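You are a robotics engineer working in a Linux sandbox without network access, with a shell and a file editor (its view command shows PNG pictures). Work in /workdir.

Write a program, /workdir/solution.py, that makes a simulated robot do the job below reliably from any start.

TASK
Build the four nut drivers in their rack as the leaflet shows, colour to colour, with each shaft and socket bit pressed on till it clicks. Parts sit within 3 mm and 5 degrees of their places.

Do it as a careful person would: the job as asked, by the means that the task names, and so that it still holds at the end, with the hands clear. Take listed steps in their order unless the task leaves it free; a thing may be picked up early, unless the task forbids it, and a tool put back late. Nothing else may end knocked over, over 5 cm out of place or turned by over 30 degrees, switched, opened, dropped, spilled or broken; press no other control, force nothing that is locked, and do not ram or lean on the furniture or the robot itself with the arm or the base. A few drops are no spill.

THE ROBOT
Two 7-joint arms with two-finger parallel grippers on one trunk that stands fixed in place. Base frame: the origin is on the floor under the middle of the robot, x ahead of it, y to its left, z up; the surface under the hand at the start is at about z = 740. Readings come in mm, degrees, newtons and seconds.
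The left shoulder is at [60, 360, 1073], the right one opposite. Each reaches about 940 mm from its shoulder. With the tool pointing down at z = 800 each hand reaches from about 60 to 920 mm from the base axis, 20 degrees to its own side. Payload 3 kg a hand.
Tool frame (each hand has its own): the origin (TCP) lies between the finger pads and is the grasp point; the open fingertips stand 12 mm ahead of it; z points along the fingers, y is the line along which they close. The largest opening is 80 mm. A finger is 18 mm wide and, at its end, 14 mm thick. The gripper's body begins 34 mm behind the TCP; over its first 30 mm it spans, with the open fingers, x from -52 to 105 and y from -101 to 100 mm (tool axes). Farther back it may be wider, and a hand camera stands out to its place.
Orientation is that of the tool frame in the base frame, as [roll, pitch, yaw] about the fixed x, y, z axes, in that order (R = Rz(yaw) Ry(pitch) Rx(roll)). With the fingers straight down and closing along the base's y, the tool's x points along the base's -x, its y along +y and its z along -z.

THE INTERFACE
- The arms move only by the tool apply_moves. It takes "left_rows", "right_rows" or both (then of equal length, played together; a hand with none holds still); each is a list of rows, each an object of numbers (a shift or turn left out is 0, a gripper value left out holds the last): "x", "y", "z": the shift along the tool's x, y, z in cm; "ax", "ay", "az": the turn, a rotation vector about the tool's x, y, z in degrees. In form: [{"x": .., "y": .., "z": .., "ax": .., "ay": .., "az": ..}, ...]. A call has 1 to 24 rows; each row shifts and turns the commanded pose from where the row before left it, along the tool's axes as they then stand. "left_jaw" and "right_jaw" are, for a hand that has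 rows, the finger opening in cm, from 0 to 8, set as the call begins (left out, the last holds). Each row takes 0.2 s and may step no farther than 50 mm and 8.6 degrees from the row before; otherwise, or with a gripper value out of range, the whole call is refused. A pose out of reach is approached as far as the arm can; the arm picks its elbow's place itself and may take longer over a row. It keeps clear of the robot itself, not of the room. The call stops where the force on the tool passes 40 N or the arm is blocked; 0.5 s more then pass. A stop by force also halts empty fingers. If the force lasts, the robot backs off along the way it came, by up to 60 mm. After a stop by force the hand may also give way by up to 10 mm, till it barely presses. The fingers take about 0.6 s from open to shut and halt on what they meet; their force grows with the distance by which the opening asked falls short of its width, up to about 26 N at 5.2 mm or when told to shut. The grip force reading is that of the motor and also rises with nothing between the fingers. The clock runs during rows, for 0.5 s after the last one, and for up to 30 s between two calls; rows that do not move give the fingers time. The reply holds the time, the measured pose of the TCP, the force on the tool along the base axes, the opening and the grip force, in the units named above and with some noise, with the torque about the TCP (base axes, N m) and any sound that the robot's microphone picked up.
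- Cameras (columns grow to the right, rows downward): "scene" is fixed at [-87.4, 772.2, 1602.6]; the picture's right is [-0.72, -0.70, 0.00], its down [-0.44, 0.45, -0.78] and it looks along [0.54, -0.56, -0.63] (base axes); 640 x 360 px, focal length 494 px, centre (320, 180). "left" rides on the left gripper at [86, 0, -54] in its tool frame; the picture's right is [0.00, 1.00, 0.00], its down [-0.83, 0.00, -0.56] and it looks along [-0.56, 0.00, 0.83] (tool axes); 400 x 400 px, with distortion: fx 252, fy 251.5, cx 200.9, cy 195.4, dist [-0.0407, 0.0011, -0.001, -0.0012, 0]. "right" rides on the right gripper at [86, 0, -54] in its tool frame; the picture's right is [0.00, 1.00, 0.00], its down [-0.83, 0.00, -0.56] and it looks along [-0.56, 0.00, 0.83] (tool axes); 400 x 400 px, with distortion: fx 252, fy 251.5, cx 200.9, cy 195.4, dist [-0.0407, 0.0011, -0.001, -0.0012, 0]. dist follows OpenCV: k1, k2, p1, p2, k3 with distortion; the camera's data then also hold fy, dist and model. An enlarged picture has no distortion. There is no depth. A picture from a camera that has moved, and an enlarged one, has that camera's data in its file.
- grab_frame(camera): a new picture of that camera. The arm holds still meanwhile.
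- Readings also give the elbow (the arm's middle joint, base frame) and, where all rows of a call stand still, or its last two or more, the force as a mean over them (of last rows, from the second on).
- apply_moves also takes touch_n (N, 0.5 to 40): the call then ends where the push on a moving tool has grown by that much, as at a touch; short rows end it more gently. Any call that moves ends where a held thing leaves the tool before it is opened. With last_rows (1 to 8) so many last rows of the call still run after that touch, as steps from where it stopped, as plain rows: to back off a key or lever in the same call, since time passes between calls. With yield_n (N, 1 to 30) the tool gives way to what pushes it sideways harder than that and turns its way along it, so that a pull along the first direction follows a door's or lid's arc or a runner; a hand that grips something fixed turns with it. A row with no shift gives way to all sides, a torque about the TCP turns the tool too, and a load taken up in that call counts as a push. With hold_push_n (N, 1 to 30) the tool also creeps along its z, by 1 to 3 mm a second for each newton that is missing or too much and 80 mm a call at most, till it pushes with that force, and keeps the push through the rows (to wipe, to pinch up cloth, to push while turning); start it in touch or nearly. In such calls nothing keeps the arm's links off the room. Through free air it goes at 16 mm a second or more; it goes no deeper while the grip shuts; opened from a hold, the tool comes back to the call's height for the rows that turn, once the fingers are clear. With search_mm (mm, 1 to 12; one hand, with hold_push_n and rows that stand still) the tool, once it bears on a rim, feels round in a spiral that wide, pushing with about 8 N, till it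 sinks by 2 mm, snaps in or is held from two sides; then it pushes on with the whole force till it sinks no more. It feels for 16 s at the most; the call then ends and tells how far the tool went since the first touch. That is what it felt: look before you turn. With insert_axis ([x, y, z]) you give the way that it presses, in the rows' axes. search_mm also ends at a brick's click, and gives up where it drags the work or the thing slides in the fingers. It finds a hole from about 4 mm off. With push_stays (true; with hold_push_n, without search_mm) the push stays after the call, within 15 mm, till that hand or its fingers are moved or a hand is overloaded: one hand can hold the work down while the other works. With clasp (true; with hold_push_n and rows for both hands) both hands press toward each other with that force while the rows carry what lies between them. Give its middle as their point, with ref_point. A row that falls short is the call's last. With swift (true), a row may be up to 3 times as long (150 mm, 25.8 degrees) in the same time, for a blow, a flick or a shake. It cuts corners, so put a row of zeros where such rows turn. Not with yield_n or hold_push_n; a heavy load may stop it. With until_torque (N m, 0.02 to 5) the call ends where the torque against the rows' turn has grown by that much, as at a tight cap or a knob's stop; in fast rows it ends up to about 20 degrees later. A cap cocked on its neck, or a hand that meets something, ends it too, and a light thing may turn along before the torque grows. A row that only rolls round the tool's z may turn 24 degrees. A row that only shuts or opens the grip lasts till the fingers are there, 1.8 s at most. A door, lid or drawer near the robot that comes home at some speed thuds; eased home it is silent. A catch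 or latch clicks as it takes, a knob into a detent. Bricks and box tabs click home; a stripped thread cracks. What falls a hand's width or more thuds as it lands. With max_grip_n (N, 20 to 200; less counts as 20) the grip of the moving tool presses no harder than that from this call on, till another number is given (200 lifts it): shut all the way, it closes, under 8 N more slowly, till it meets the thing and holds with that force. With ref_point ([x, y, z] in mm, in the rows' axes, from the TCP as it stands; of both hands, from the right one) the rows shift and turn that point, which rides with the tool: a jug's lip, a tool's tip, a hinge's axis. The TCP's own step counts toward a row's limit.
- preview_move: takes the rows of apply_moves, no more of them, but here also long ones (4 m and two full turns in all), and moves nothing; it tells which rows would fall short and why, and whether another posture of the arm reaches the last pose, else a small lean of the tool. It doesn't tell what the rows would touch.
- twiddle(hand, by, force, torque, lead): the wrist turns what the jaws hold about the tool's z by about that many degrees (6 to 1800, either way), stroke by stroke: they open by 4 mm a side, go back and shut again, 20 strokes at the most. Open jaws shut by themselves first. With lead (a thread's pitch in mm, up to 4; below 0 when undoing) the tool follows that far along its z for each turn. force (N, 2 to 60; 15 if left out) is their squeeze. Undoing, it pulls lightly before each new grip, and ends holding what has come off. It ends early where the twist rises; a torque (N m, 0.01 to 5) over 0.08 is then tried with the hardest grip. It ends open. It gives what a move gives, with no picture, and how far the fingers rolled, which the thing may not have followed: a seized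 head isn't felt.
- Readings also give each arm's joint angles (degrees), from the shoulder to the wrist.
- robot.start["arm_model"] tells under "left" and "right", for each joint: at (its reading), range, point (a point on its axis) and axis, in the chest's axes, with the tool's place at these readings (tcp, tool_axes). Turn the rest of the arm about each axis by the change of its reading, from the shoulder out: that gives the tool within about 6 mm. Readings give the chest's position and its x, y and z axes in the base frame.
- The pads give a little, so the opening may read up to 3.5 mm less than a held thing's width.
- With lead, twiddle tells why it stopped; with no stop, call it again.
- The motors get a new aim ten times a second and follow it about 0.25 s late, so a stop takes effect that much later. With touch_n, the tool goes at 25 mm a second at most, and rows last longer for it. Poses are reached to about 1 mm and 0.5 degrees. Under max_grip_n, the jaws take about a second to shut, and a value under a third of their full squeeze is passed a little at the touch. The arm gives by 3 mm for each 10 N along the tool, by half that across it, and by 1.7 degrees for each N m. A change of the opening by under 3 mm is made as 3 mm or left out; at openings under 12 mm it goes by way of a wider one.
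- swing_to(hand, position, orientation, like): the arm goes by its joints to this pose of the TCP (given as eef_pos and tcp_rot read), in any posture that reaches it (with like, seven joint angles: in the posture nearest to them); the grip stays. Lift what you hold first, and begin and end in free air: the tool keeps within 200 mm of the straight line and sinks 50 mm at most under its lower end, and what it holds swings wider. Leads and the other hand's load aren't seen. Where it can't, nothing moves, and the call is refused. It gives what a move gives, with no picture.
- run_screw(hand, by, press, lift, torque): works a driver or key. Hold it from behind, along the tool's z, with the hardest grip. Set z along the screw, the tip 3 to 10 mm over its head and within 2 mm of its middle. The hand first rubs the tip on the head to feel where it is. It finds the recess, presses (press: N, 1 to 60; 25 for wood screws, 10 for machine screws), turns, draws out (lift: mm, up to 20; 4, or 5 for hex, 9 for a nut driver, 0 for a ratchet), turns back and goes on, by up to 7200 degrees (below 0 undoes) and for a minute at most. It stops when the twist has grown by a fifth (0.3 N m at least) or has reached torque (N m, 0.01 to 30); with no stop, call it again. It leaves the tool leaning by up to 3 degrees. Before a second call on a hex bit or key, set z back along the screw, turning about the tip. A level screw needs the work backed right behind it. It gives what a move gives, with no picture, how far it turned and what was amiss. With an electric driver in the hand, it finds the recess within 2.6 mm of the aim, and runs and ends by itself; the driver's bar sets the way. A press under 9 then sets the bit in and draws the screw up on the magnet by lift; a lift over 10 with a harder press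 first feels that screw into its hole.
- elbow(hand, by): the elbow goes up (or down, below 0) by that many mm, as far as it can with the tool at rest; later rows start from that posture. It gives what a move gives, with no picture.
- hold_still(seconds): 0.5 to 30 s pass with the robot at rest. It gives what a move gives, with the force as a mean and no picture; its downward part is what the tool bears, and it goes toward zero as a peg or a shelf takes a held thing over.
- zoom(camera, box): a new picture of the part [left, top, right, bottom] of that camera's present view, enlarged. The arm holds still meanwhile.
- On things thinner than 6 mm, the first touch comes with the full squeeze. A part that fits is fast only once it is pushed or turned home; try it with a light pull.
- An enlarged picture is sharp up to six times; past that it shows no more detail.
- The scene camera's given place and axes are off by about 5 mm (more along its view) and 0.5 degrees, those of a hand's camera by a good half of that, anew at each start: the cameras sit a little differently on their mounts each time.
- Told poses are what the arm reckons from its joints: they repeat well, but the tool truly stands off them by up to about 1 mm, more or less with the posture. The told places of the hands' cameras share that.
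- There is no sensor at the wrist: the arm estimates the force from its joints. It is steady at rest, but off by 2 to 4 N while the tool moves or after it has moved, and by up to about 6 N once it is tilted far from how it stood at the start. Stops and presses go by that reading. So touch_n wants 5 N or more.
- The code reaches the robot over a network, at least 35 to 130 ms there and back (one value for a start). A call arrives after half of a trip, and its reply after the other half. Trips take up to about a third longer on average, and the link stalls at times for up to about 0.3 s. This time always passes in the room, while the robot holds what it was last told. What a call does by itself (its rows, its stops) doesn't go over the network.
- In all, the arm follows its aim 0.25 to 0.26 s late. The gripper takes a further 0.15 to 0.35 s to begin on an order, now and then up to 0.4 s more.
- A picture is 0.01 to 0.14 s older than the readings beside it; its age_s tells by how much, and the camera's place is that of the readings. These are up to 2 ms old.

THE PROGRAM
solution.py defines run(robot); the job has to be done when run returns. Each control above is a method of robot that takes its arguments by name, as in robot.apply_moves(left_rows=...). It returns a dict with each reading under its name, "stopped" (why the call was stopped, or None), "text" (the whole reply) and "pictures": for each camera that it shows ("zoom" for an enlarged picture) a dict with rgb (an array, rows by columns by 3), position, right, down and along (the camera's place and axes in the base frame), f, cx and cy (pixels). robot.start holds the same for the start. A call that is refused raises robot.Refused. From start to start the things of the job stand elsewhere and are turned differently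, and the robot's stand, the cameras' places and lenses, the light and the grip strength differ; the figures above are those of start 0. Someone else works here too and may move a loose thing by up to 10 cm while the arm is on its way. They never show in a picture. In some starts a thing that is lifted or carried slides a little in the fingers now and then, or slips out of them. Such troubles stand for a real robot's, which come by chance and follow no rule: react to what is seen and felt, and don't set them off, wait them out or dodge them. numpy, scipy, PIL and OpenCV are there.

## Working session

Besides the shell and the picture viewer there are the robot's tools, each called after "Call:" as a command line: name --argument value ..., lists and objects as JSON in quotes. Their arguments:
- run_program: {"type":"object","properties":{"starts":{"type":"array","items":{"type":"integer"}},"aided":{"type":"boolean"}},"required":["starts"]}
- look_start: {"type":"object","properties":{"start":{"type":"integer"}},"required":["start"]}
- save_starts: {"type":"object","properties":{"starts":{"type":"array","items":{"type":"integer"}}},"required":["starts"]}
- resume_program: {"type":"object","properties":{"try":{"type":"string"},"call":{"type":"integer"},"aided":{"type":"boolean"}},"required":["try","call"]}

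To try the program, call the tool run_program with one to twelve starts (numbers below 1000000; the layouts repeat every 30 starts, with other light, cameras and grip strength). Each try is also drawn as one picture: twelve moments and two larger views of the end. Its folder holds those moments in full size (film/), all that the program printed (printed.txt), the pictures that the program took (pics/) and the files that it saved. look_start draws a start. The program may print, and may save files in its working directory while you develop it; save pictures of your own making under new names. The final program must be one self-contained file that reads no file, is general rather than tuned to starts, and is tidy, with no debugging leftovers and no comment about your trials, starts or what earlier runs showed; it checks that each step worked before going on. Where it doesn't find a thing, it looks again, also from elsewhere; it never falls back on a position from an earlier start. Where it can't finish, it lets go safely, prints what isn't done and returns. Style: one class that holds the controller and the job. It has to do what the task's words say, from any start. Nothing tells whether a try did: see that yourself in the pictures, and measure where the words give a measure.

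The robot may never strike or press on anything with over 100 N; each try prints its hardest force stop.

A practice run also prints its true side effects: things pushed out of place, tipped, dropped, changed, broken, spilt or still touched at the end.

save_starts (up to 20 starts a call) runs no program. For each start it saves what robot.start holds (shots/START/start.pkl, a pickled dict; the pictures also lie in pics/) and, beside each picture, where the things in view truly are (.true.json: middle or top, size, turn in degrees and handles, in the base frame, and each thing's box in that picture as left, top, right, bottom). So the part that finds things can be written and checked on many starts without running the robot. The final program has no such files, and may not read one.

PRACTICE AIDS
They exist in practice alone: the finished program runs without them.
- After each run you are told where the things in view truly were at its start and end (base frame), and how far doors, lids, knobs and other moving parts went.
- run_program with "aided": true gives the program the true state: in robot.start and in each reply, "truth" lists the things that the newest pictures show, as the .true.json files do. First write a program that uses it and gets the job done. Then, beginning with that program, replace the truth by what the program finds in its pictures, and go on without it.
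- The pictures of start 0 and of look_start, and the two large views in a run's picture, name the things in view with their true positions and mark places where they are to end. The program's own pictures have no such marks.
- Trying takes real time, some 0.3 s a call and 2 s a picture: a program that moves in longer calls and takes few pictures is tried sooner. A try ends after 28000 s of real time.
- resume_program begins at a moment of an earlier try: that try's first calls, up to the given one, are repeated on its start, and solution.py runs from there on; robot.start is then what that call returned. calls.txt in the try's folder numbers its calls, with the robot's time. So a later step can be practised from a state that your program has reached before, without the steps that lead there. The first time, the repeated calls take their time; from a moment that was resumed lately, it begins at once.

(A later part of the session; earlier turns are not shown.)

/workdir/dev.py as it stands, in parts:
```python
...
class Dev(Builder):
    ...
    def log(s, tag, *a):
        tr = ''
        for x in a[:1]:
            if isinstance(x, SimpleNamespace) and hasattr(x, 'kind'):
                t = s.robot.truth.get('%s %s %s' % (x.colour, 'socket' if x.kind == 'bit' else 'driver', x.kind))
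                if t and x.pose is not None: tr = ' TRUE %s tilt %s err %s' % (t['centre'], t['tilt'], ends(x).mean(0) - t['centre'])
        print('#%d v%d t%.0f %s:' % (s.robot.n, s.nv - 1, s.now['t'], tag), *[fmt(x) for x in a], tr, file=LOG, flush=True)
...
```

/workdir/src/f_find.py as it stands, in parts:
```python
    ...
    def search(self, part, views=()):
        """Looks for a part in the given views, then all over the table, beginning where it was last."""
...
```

View /tmp/m.png

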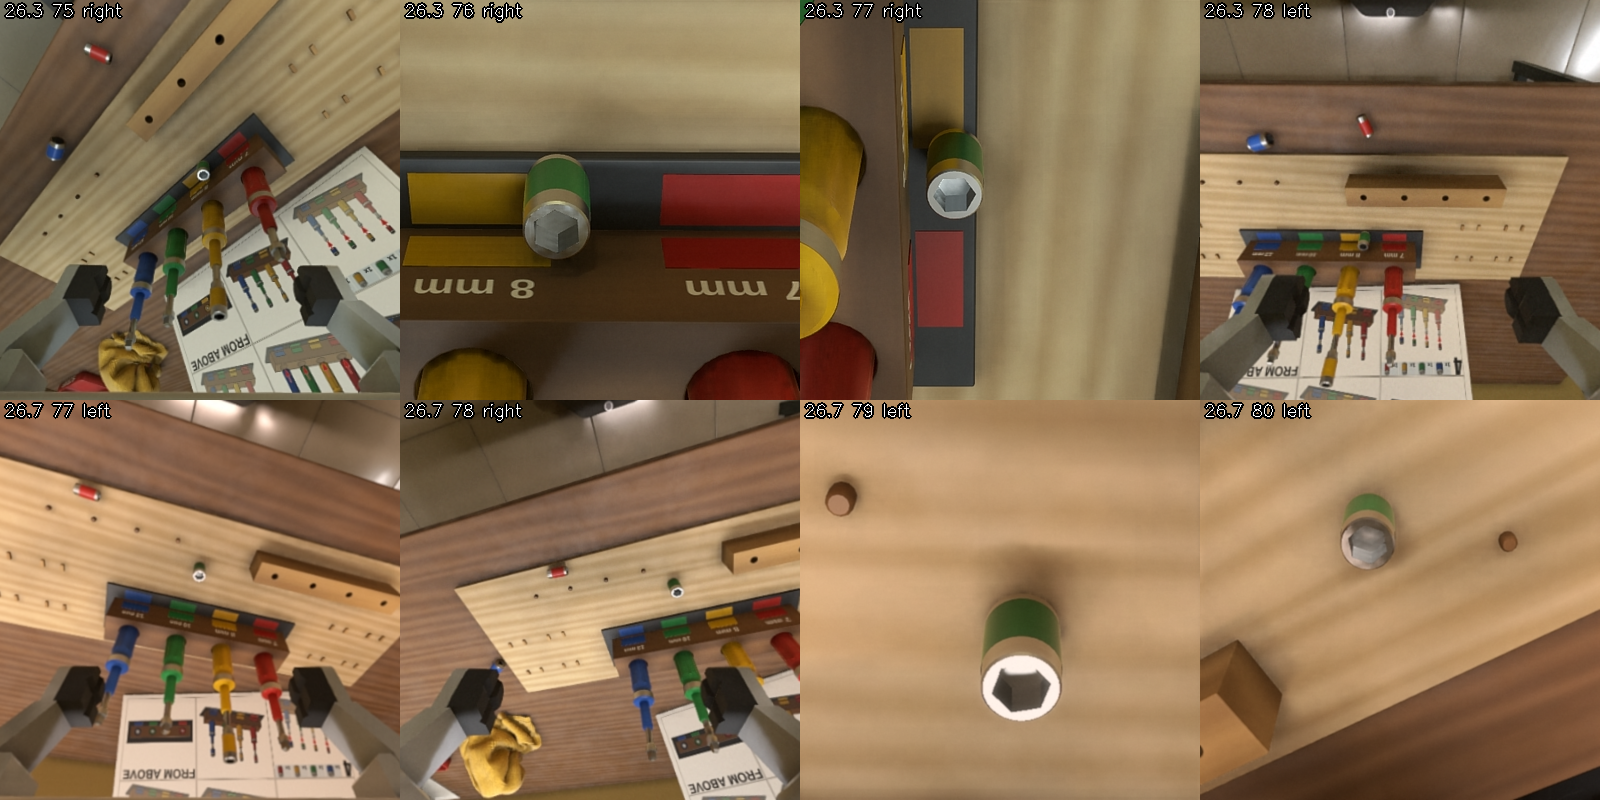

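```bash
cd /workdir; for s in 7 11 16; do echo == $s; python sm.py 26.$s 0 2000 'grip: (left|right)|slipped|left the tool' | grep -B2 slipped | cut -c1-150; done; echo; python sm.py 26.16 75 182 | cut -c1-215; python sm.py 26.26 60 100 | cut -c1-215 | head -14
```

```text
== 7
#124 v32 t188 grip: left [469.8 32.0 922.5] [178.1 -0.2 -20.3] F [1.0 0.6 0.2] w 24.8
#155 v36 t235 grip: right [540.0 -245.1 763.7] [-179.7 -0.4 -179.4] F [0.7 0.4 1.2] w 24.8
#161 v36 t245 SETBACK: build it slipped out of the fingers
--
#450 v76 t680 grip: left [371.1 34.4 922.2] [178.5 0.5 -0.1] F [1.2 -1.4 0.9] w 14.4 snap
#456 v76 t691 swing (IK diff [3. -9. 1. 19. 4. -11. -72.] late -0.8): left [448.4 4.7 957.4] [179.6 1.6 59.8] F [-0.6 1.6 -0.7] w 0.0 snapthud stopped
#456 v76 t691 SETBACK: build it slipped out of the fingers
== 11
#243 v68 t427 grip: left [419.3 -67.4 920.3] [179.4 -0.1 -179.9] F [-0.8 0.3 1.2] w 24.9
#274 v72 t473 grip: left [490.3 204.6 763.8] [179.9 -0.1 179.7] F [0.8 0.1 -0.4] w 24.8
#280 v72 t483 SETBACK: build it slipped out of the fingers
--
#535 v110 t883 swing (IK diff [5. 19. 5. -10. -37. -34. 64.] late 0.1): left [385.7 -58.5 840.1] [-167.7 -1.2 165.2] F [0.4 0.6 -0.8] w 0.0 snap stopp
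#535 v110 t883 swing (IK diff [19. 49. 4. -36. -99. -56. 165.] late -2.4): left [385.7 -58.5 840.1] [-167.7 -1.2 165.2] F [0.4 0.6 -0.8] w 0.0 snap st
#535 v110 t883 SETBACK: build it slipped out of the fingers
--
#586 v118 t972 grip: left [402.6 -216.7 762.9] [179.9 -0.5 180.0] F [-0.3 1.3 0.4] w 12.6 snapthud
#592 v118 t984 swing (IK diff [0. -0. -0. 0. 0. -0. -0.] late 1.0): left [309.7 51.0 1059.0] [179.1 88.1 89.2] F [-0.4 -1.8 -3.9] w 0.0 snapthudthud s
#592 v118 t984 SETBACK: build it slipped out of the fingers
== 16
#109 v34 t176 grip: right [572.0 63.1 964.9] [158.2 -0.1 -179.9] F [-0.9 -2.1 0.1] w 24.4
#344 v81 t529 swing (IK diff [-1. 0. 2. -0. -2. 0. 1.] late 1.2): right [647.0 111.6 929.6] [179.8 3.3 -134.9] F [-0.8 -2.1 -0.2] w 0.0 thud stopped (
#344 v81 t529 SETBACK: build it slipped out of the fingers

#75 v27 t120 refit: <red bit loose [500.5 65.1 755.0] ax [0.8 0.5 0.] m [0.9]> ([490.1 61.7 755.1] [-90. -0. -59.7]) TRUE [502.0, 67.0, 755.0] tilt 90 err [-0.1 -1.0 0.0]
#75 v27 t120 plan: <yellow handle loose [629.2 290.4 761.9] ax [1. 0. 0.] m [0.8]> left True -6.2 ([638.2 290.4 763.9] [180. 0.3 -179.8]) 38.0 55 [55. -0. 2.] TRUE [630.0, 290.0, 762.0] tilt 90 err [-0.7 0.4 -0.0]
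#80 v28 t133 refit: <yellow handle loose [620.6 289.5 761.8] ax [1. -0.0 0.] m [0.3]> ([583.2 290.3 761.6] [0.2 -89.7 180.]) TRUE [584.0, 291.0, 762.0] tilt 90 err [36.6 -1.4 -0.1]
#80 v28 t133 SETBACK: build it is not where it was
#84 v29 t139 strays: <yellow handle unseen [629.2 290.4 761.9] ax [1. 0. 0.] m [0.3]> [[0.0 [574.6 287.4 757.]] [1.9 [505.1 265.2 757.]] [2.5 [601.8 -109.5 757.]] [1.9 [845.0 -271.3 757.]]] TRUE [584.0, 291.0, 762.0
#89 v31 t147 identify: <yellow handle [573.4 290.8 762.8] ax [-1. 0.0 -0.0] m [0.8, 0.7]> [[h 0.7] [h 0.7] [h 0.7] [h 0.7]] 0.0 TRUE [584.0, 291.0, 762.0] tilt 90 err [-10.5 -0.1 0.8]
#89 v31 t147 found: <yellow handle loose [573.5 290.8 762.] ax [-1. 0.0 -0.] m [0.3]> TRUE [584.0, 291.0, 762.0] tilt 90 err [-10.4 -0.1 0.]
#89 v31 t147 plan: <yellow handle loose [573.5 290.8 762.] ax [-1. 0.0 -0.] m [0.3]> left True -5.9 ([565.6 291.1 764.8] [180. 20. -2.6]) 38.0 55 [51.6 0. -15.8] TRUE [584.0, 291.0, 762.0] tilt 90 err [-10.4 -0.1 0.
#93 v32 t154 refit: <yellow handle loose [575.3 291.3 761.9] ax [-1. 0.0 0.] m [0.5]> ([619.5 288.7 762.0] [179.6 -90. 177.8]) TRUE [584.0, 291.0, 762.0] tilt 90 err [-8.6 0.3 -0.0]
#97 v32 t159 grip: left [567.7 291.2 765.1] [-180.0 20.1 -2.0] F [-0.7 -1.1 -0.7] w 24.4
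#99 v32 t161 meeting: [([570.6 78.3 939.] [180. 88. 90.])] -5.2
#106 v34 t170 offered: <yellow handle held [571.7 76.4 932.2] ax [0.0 -0.3 0.9] m [0.1, 0.4]> [-1.5 0.9 2.2] [-0.9 0.0 0.3] [[-0. -0.0 -0.0] [0.2 0.1 0.1]] TRUE [571.0, 81.0, 923.0] tilt 158 err [0.7 -4.6 9.2]
#109 v34 t176 grip: right [572.0 63.1 964.9] [158.2 -0.1 -179.9] F [-0.9 -2.1 0.1] w 24.4
#118 v34 t192 observer: ([600.9 273.9 934.1] [180. 36.2 104.9]) 0
#121 v36 t193 compare: <yellow handle held [642.8 110.9 849.3] ax [-0. -0. 1.] m [0.5, 0.6]> <dark rack [644.3 110.9 795.0] ax [0. -0. 1.] m [0.7, 0.5]> [[-0.4 0.2 -0.0] [0.8 0.6 -0.4]] TRUE [644.0, 112.0, 840.0] ti
#121 v36 t193 grip: [2.2 1.0 82.4] [0.7 0. 81.2] [-0. -0. -1.] [-0.3 -0.6 0.0]
#128 v36 t202 touch 9.1: right [646.9 111.7 853.6] [180.0 0.4 -135.0] F [0.5 -2.3 3.0] w 24.4 STOP14
#132 v38 t204 compare: <yellow handle held [645.1 110.2 850.5] ax [0.0 0.0 1.] m [0.5, 0.6]> <dark rack [645.1 110.6 795.0] ax [0. -0. 1.] m [0.9, 0.7]> [[0.0 -0.1 0.0] [0.0 0.5 -0.8]] TRUE [645.0, 112.0, 842.0] til
#132 v38 t204 grip: [2.5 0.3 82.5] [2.2 1.0 82.4] [-0.0 -0. -1.] [0.5 -0.9 0.0]
#138 v38 t213 touch 8.9: right [646.7 112.0 853.5] [180.0 0.9 -135.0] F [0.3 -1.8 0.2] w 24.4 STOP14
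#142 v40 t216 compare: <yellow handle held [645.0 110.9 851.0] ax [0.0 0.0 1.] m [0.5, 0.6]> <dark rack [644.9 110.9 795.] ax [0. -0. 1.] m [0.8, 0.7]> [[-0.0 -0.0 0.0] [0.0 0.3 -0.6]] TRUE [645.0, 112.0, 842.0] til
#142 v40 t216 grip: [3.2 0.3 83.0] [2.5 0.3 82.5] [-0.0 -0. -1.] [0.3 -0.6 0.0]
#145 v40 t222 touch 8.6: right [646.7 112.3 853.7] [-179.8 1.2 -135.0] F [-1.0 0.5 1.8] w 24.4 STOP14
#146 v40 t224 SETBACK: build it does not go in
#152 v40 t234 observer: ([601.6 273.7 933.7] [180. 36. 104.9]) 0
#155 v42 t235 compare: <yellow handle held [644.1 111.7 850.5] ax [0. 0. 1.] m [0.5, 0.6]> <dark rack [644.8 110.8 795.] ax [0. -0. 1.] m [0.8, 0.7]> [[-0.0 -0.0 -0.0] [0.2 0.5 -0.2]] TRUE [644.0, 113.0, 842.0] tilt
#155 v42 t235 grip: [3.5 0.4 82.7] [3.2 0.3 83.0] [-0.0 -0. -1.] [0.1 -0.7 0.0]
#158 v42 t241 touch 8.9: right [647.0 112.5 853.7] [-180.0 1.6 -135.0] F [0.0 -1.8 2.5] w 24.4 STOP15
#162 v44 t244 compare: <yellow handle held [643.9 109.8 851.0] ax [0. 0. 1.] m [0.5, 0.6]> <dark rack [644.6 110.6 795.0] ax [0. -0. 1.] m [0.8, 0.6]> [[-0.1 0. -0.0] [0.4 0.8 -0.6]] TRUE [644.0, 112.0, 842.0] tilt 
#162 v44 t244 grip: [4.7 0.4 82.5] [3.5 0.4 82.7] [-0.0 -0. -1.] [-0.0 -0.9 0.0]
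#167 v44 t252 touch 8.8: right [646.7 111.9 853.5] [-180.0 2.1 -135.0] F [0.3 -0.9 2.0] w 24.4 STOP15
#171 v46 t255 compare: <yellow handle held [644.1 110.2 850.8] ax [0.0 0.0 1.] m [0.5, 0.6]> <dark rack [644.5 110.5 795.0] ax [0. -0. 1.] m [0.7, 0.7]> [[-0.2 0.0 -0.0] [0.4 0.5 -0.7]] TRUE [645.0, 112.0, 842.0] ti
#171 v46 t255 grip: [5.3 0.5 82.5] [4.7 0.4 82.5] [-0.0 -0. -1.] [-0.1 -1.0 0.0]
#174 v46 t261 touch 8.9: right [646.5 111.7 853.6] [-179.8 2.3 -135.0] F [-1.3 -1.2 1.8] w 24.4 STOP15
#175 v46 t263 SETBACK: build it does not go in
#180 v46 t271 put down: ([552.2 47.7 831.6] [-180. 0. -179.7]) 12.5
#181 v46 t273 SETBACK: build something lies in the way
#63 v26 t104 identify: <blue bit [495.2 -297.0 750.8] ax [-1. -0.0 -0.0] m [0.9, 0.9]> [[b 0.2] [b 0.3] [b 0.3] [b 0.9]] -0.8 TRUE [498.0, -295.0, 749.0] tilt 90 err [-4.2 -2.1 1.8]
#63 v26 t104 found: <blue bit loose [495.3 -296.7 749.1] ax [1. 0.0 0.] m []> TRUE [498.0, -295.0, 749.0] tilt 90 err [-1.1 -1.7 0.1]
#63 v26 t104 plan: <yellow handle loose [578.7 241.2 761.8] ax [1. -0. 0.0] m [0.8]> left True -6.0 ([587.7 241.2 763.9] [180. 0.6 180.]) 38.0 55 [55. -0. 2.] TRUE [580.0, 240.0, 762.0] tilt 90 err [-1.2 1.2 -0.1]
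#68 v27 t125 refit: <yellow handle loose [562.4 239.6 761.8] ax [1. -0. 0.] m [0.6]> ([532.7 241.2 761.4] [0. -89.4 180.]) TRUE [550.0, 239.0, 762.0] tilt 90 err [12.4 0.6 -0.1]
#68 v27 t125 SETBACK: build no hand gets at it
#70 v27 t127 plan: <yellow handle loose [562.4 239.6 761.8] ax [1. -0. 0.] m [0.6]> left False -11.8 ([562.4 239.6 763.8] [-180. -0.3 -0.2]) 38.0 46.0 [-46. 0. 2.] TRUE [550.0, 239.0, 762.0] tilt 90 err [12.4 0.6 -0
#73 v28 t134 refit: <yellow handle loose [548.0 240.2 761.5] ax [1. 0. 0.0] m [0.8]> ([516.4 239.8 761.5] [-0.1 -89.7 179.8]) TRUE [550.0, 239.0, 762.0] tilt 90 err [-1.9 1.2 -0.4]
#73 v28 t134 plan: <yellow handle loose [548.0 240.2 761.5] ax [1. 0. 0.0] m [0.8]> left False -11.5 ([548.0 240.2 763.5] [-180. -0.6 0.2]) 38.0 46.0 [-46. 0. 2.] TRUE [550.0, 239.0, 762.0] tilt 90 err [-1.9 1.2 -0.
#77 v29 t138 refit: <yellow handle loose [547.7 240.1 761.4] ax [1. 0. 0.0] m [0.8]> ([502.0 240.0 761.1] [-0.1 -89.4 -179.7]) TRUE [550.0, 239.0, 762.0] tilt 90 err [-2.2 1.1 -0.5]
#80 v29 t143 grip: left [547.8 240.7 763.5] [179.9 -0.5 0.3] F [0.0 0.1 2.1] w 28.1
#81 v29 t144 SETBACK: build the fingers missed it
#87 v30 t151 strays: <yellow handle unseen [547.7 240.1 761.4] ax [1. 0. 0.0] m [0.8]> [[0.0 [541.6 235.7 757.]] [2.1 [774.5 -311.6 757.]]] TRUE [550.0, 239.0, 762.0] tilt 90 err [-2.2 1.1 -0.5]
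#93 v32 t160 identify: <yellow handle [548.2 239.0 759.9] ax [1. -0. -0.] m [0.8, 0.9]> [[h 0.6] [h 0.6] [h 0.8] [h 0.8]] 0.3 TRUE [550.0, 239.0, 762.0] tilt 90 err [-1.7 0.0 -2.0]
#93 v32 t160 found: <yellow handle loose [547.9 239.3 761.9] ax [1. -0. 0.] m [0.8]> TRUE [550.0, 239.0, 762.0] tilt 90 err [-2.0 0.3 -0.0]
```

```bash
cd /workdir; cat > sl.py <<'E'
import sys,re,glob,numpy as np
np.set_printoptions(precision=1,suppress=True,linewidth=200)
for d in sorted(glob.glob('/workdir/runs/%03d_start*'%int(sys.argv[1]))):
    out=[];cur=''
    for l in open(d+'/log.txt'):
        m=re.search(r'(compare|offered): <(\w+) (\w+).*? m \[(.*?)\]>',l)
        if m: cur=m.group(2)[0]+m.group(3)[0]
        if m and m.group(1)=='offered':
            v=np.array(re.search(r'> \[(.*?)\]',l).group(1).split(),float); out.append('O%s%s'%(cur,v.round().astype(int)))
        m=re.search(r'grip: \[(.*?)\] \[(.*?)\]',l)
        if m:
            v=np.array(m.group(1).split(),float)-np.array(m.group(2).split(),float); out.append('%s%s'%(cur,v.round().astype(int)))
    print(d[-10:],re.sub(r' +',' ',' '.join(out)).replace('[ ','['))
E
python sl.py 26; python sm.py 26.11 170 215 | cut -c1-200 | head -14;  python sm.py 26.0 440 475 | cut -c1-230 | tail -9; python sm.py 26.16 600 640 'offer|SETB|compare'| cut -c1-230
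```

```text
026_start0 Oyh[0 0 2] yh[1 0 -1] Ogh[1 0 1] gh[1 0 -2] Orh[1 0 1] rh[1 0 -1] Obh[-1 0 3] bh[1 0 0] ys[0 -1 0] gs[1 -1 -1] rs[0 0 0] bs[0 0 0] Oyb[0 1 1] yb[0 0 0] Ogb[1 2 2] Ogb[1 0 2] gb[0 0 -1] Orb[1 1 1] rb[0 0 0] rb[0 0 -1] Obb[0 1 1] bb[0 -1 0]
26_start11 Oyh[0 -1 0] yh[2 1 2] Orh[3 0 3] rh[0 1 0] bh[0 0 0] Ogh[1 1 -1] gh[0 0 -1] ys[1 0 1] gs[1 0 1] rs[0 0 -1] bs[0 0 0] Orb[0 -1 -1] rb[1 0 1] Obb[-2 0 0] bb[0 0 3] bb[0 0 -1]
26_start16 Oyh[-2 1 2] yh[2 1 1] yh[0 -1 0] yh[1 0 0] yh[0 0 0] yh[1 0 0] yh[1 0 0] yh[0 0 -3] yh[3 2 -1] Ogh[2 1 1] gh[1 -1 -1] Orh[1 0 1] rh[1 -1 0] Obh[0 0 1] bh[1 0 0] gs[1 -1 -1] rs[0 0 0] bs[0 0 -1] Ogb[0 -1 4] Ogb[0 0 2] Ogb[0 0 3] gb[1 0 -1] Orb[-1 -1 -1] rb[-1 0 1] Obb[-2 0 -1] bb[-1 0 0]
26_start26 Ogh[2 1 -1] gh[2 -1 1] Orh[0 1 0] rh[2 -1 1] Obh[0 -1 0] bh[1 1 0] gs[1 -1 0] rs[0 0 0] bs[0 0 0] Ogb[-1 1 0] gb[0 -1 0] Orb[-2 1 0] Obb[-2 1 1] bb[-1 0 3] Oyh[0 -1 1] yh[1 1 -1] ys[0 0 0] Oyb[1 -1 1] yb[1 1 -1] yb[0 0 2]
026_start3 Oyh[0 -1 1] yh[2 1 0] Ogh[-1 1 0] gh[1 1 0] Orh[-1 1 1] rh[2 1 -1] Obh[0 0 0] bh[2 0 0] ys[1 0 8] gs[3 2 -1] rs[0 0 0] bs[1 0 0] Oyb[-2 -1 0] yb[1 1 3] Ogb[0 0 0] Orb[0 -2 2] rb[-3 0 3] rb[1 0 -3] Obb[-1 0 0] bb[-1 0 2]
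026_start7 Oyh[-1 -1 1] yh[2 0 0] Ogh[2 0 -1] gh[2 0 -1] Orh[0 0 1] rh[1 0 0] Obh[-1 0 2] bh[1 0 1] ys[1 -1 5] gs[1 0 -1] rs[2 0 0] bs[1 -1 0] Oyb[0 0 -1] yb[1 0 0] Ogb[0 0 -1] Orb[-1 2 1] rb[-1 -1 2] Obb[-1 2 1] bb[-2 -1 2] bb[0 0 0]
#174 v53 t314 refit: <green handle loose [489.7 -280.6 761.8] ax [1. 0.0 0.0] m [0.4]> ([432.2 -278.1 761.2] [-0.6 -89.2 -179.3]) TRUE [510.0, -280.0, 762.0] tilt 90 err [-20.3 -0.6 -0.1]
#174 v53 t314 SETBACK: build it is not where it was
#178 v54 t320 strays: <green handle unseen [478.2 -278.0 761.9] ax [1. 0. 0.0] m [0.4]> [[0.1 [507.4 -275.3 757.]]] TRUE [510.0, -280.0, 762.0] tilt 90 err [-31.7 1.9 -0.1]
#182 v56 t329 identify: <green handle [510.9 -279.8 763.2] ax [1. 0.0 0.] m [0.6, 0.7]> [[h 0.5] [h 0.5] [h 0.6] [h 0.6]] 0.5 TRUE [510.0, -280.0, 762.0] tilt 90 err [0.9 0.1 1.2]
#182 v56 t329 found: <green handle loose [511.2 -279.7 762.] ax [1. 0.0 0.] m [0.4]> TRUE [510.0, -280.0, 762.0] tilt 90 err [1.2 0.2 0.]
#182 v56 t329 plan: <green handle loose [511.2 -279.7 762.] ax [1. 0.0 0.] m [0.4]> right True -5.3 ([520.2 -279.3 764.] [-180. 0. -177.4]) 38.0 55 [55. 0. 2.] TRUE [510.0, -280.0, 762.0] tilt 90 err 
#186 v57 t335 refit: <green handle loose [511.8 -279.9 761.7] ax [1. 0.0 -0.0] m [0.7]> ([465.3 -281.7 762.] [-1.4 -90. -176.]) TRUE [510.0, -280.0, 762.0] tilt 90 err [1.8 0.0 -0.2]
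#190 v57 t341 grip: right [521.3 -279.1 763.2] [-180.0 -0.8 -177.8] F [-0.6 0.2 -1.6] w 28.3
#191 v57 t342 SETBACK: build the fingers missed it
#197 v58 t351 strays: <green handle unseen [511.8 -279.9 761.7] ax [1. 0.0 -0.0] m [0.7]> [[0.1 [506.2 -275.5 757.]]] TRUE [510.0, -280.0, 762.0] tilt 90 err [1.8 0.0 -0.2]
#201 v60 t361 identify: <green handle [510.5 -279.6 762.7] ax [1. 0.0 -0.] m [0.7, 0.7]> [[h 0.5] [h 0.5] [h 0.7] [h 0.7]] 0.6 TRUE [510.0, -280.0, 762.0] tilt 90 err [0.5 0.4 0.7]
#201 v60 t361 found: <green handle loose [509.9 -279.6 762.] ax [1. 0.0 -0.] m [0.7]> TRUE [510.0, -280.0, 762.0] tilt 90 err [-0.0 0.3 0.]
#201 v60 t361 plan: <green handle loose [509.9 -279.6 762.] ax [1. 0.0 -0.] m [0.7]> right True -5.3 ([518.9 -279.2 764.] [180. -0. -177.3]) 38.0 55 [55. 0. 2.] TRUE [510.0, -280.0, 762.0] tilt 90 err
#205 v61 t367 refit: <green handle loose [511.8 -279.9 761.8] ax [1. 0.0 -0.0] m [0.7]> ([463.9 -281.8 762.0] [-179.6 -90. 2.3]) TRUE [510.0, -280.0, 762.0] tilt 90 err [1.8 0.0 -0.1]
#440 v73 t628 plan: <green bit loose [564.1 -133.9 756.5] ax [1. -0.0 0.0] m [0.8]> right True -0.2 ([554.3 -133.8 762.5] [180. 0.4 179.2]) 27.3 1.3 [1.3 -0. 6.] TRUE [565.0, -135.0, 757.0] tilt 90 err [0.6 1.0 -0.4]
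#444 v74 t636 refit: <green bit loose [564.1 -135.1 756.5] ax [1. 0.0 -0.] m [0.8]> ([553.1 -133.7 756.5] [-89.5 -45. -91.2]) TRUE [565.0, -135.0, 757.0] tilt 90 err [0.6 -0.1 -0.5]
#447 v74 t641 grip: right [554.5 -135.6 762.1] [-180.0 -0.3 -179.6] F [0.0 -0.4 0.6] w 15.0 snap
#449 v74 t643 meeting: [([521.1 30.5 899.] [180. 88. -110.])] -2.8
#458 v76 t655 offered: <green bit held [521.9 37.5 906.9] ax [0.0 0.0 1.] m [0.0, 0.3]> [1.1 1.9 1.9] [-1. -0. 0.0] [[-0.0 -0.0 0.0] [-0.1 0.2 -0.1]] TRUE [523.0, 35.0, 910.0] tilt 2 err [-1.0 2.6 -1.5]
#458 v76 t655 SETBACK: build it does not show between the fingers
#460 v76 t658 meeting: [([521.1 30.5 899.] [180. 88. -110.])] -2.8
#464 v78 t661 offered: <green bit held [523.4 36.5 907.3] ax [-0.0 -0.0 1.] m [0.3, 0.4]> [0.7 -0.3 1.8] [-1. -0. -0.0] [[-0.4 0.1 -0.0] [0.2 -0.3 0.4]] TRUE [523.0, 36.0, 910.0] tilt 2 err [0.4 0.4 -1.1]
#471 v78 t668 grip: left [522.9 36.0 920.4] [179.1 0.4 160.1] F [-1.5 -1.0 0.7] w 14.7 snap
#613 v119 t903 offered: <green bit held [523.9 86.9 908.7] ax [-0.0 -0.0 1.] m [0.0, 0.3]> [-0.3 -0.5 4.1] [-0.9 0. -0.1] [[-0. 0. -0.] [-0.2 0.2 -0.0]] TRUE [523.0, 86.0, 912.0] tilt 1 err [0.9 0.8 -1.7]
#613 v119 t903 SETBACK: build it does not show between the fingers
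#619 v121 t910 offered: <green bit held [523.6 85.2 908.4] ax [0. 0.0 1.] m [0.0, 0.2]> [-0.4 -0.3 1.7] [-1. -0. -0.0] [[0. -0. 0.] [0. 0.0 -0.0]] TRUE [523.0, 85.0, 911.0] tilt 1 err [0.6 0.2 -1.0]
#619 v121 t910 SETBACK: build it does not show between the fingers
#625 v123 t916 offered: <green bit held [523.8 86.3 908.0] ax [-0. -0. 1.] m [0.0, 0.4]> [-0.4 -0.0 3.1] [-1. -0. -0.0] [[-0. -0.0 0.0] [-0.4 0.4 -0.1]] TRUE [523.0, 85.0, 911.0] tilt 1 err [0.8 1.3 -1.4]
#640 v125 t936 compare: <green bit held [644.3 48.0 940.4] ax [-0. 0.0 1.] m [0.8, 0.9]> <green driver [645.5 47.7 851.6] ax [-0. 0. 1.] m [0.6, 0.7]> [[-0. 0.1 0.2] [0.4 -0.7 -0.7]] TRUE [644.0, 49.0, 942.0] tilt 1 err [0.3 -0.9 
```

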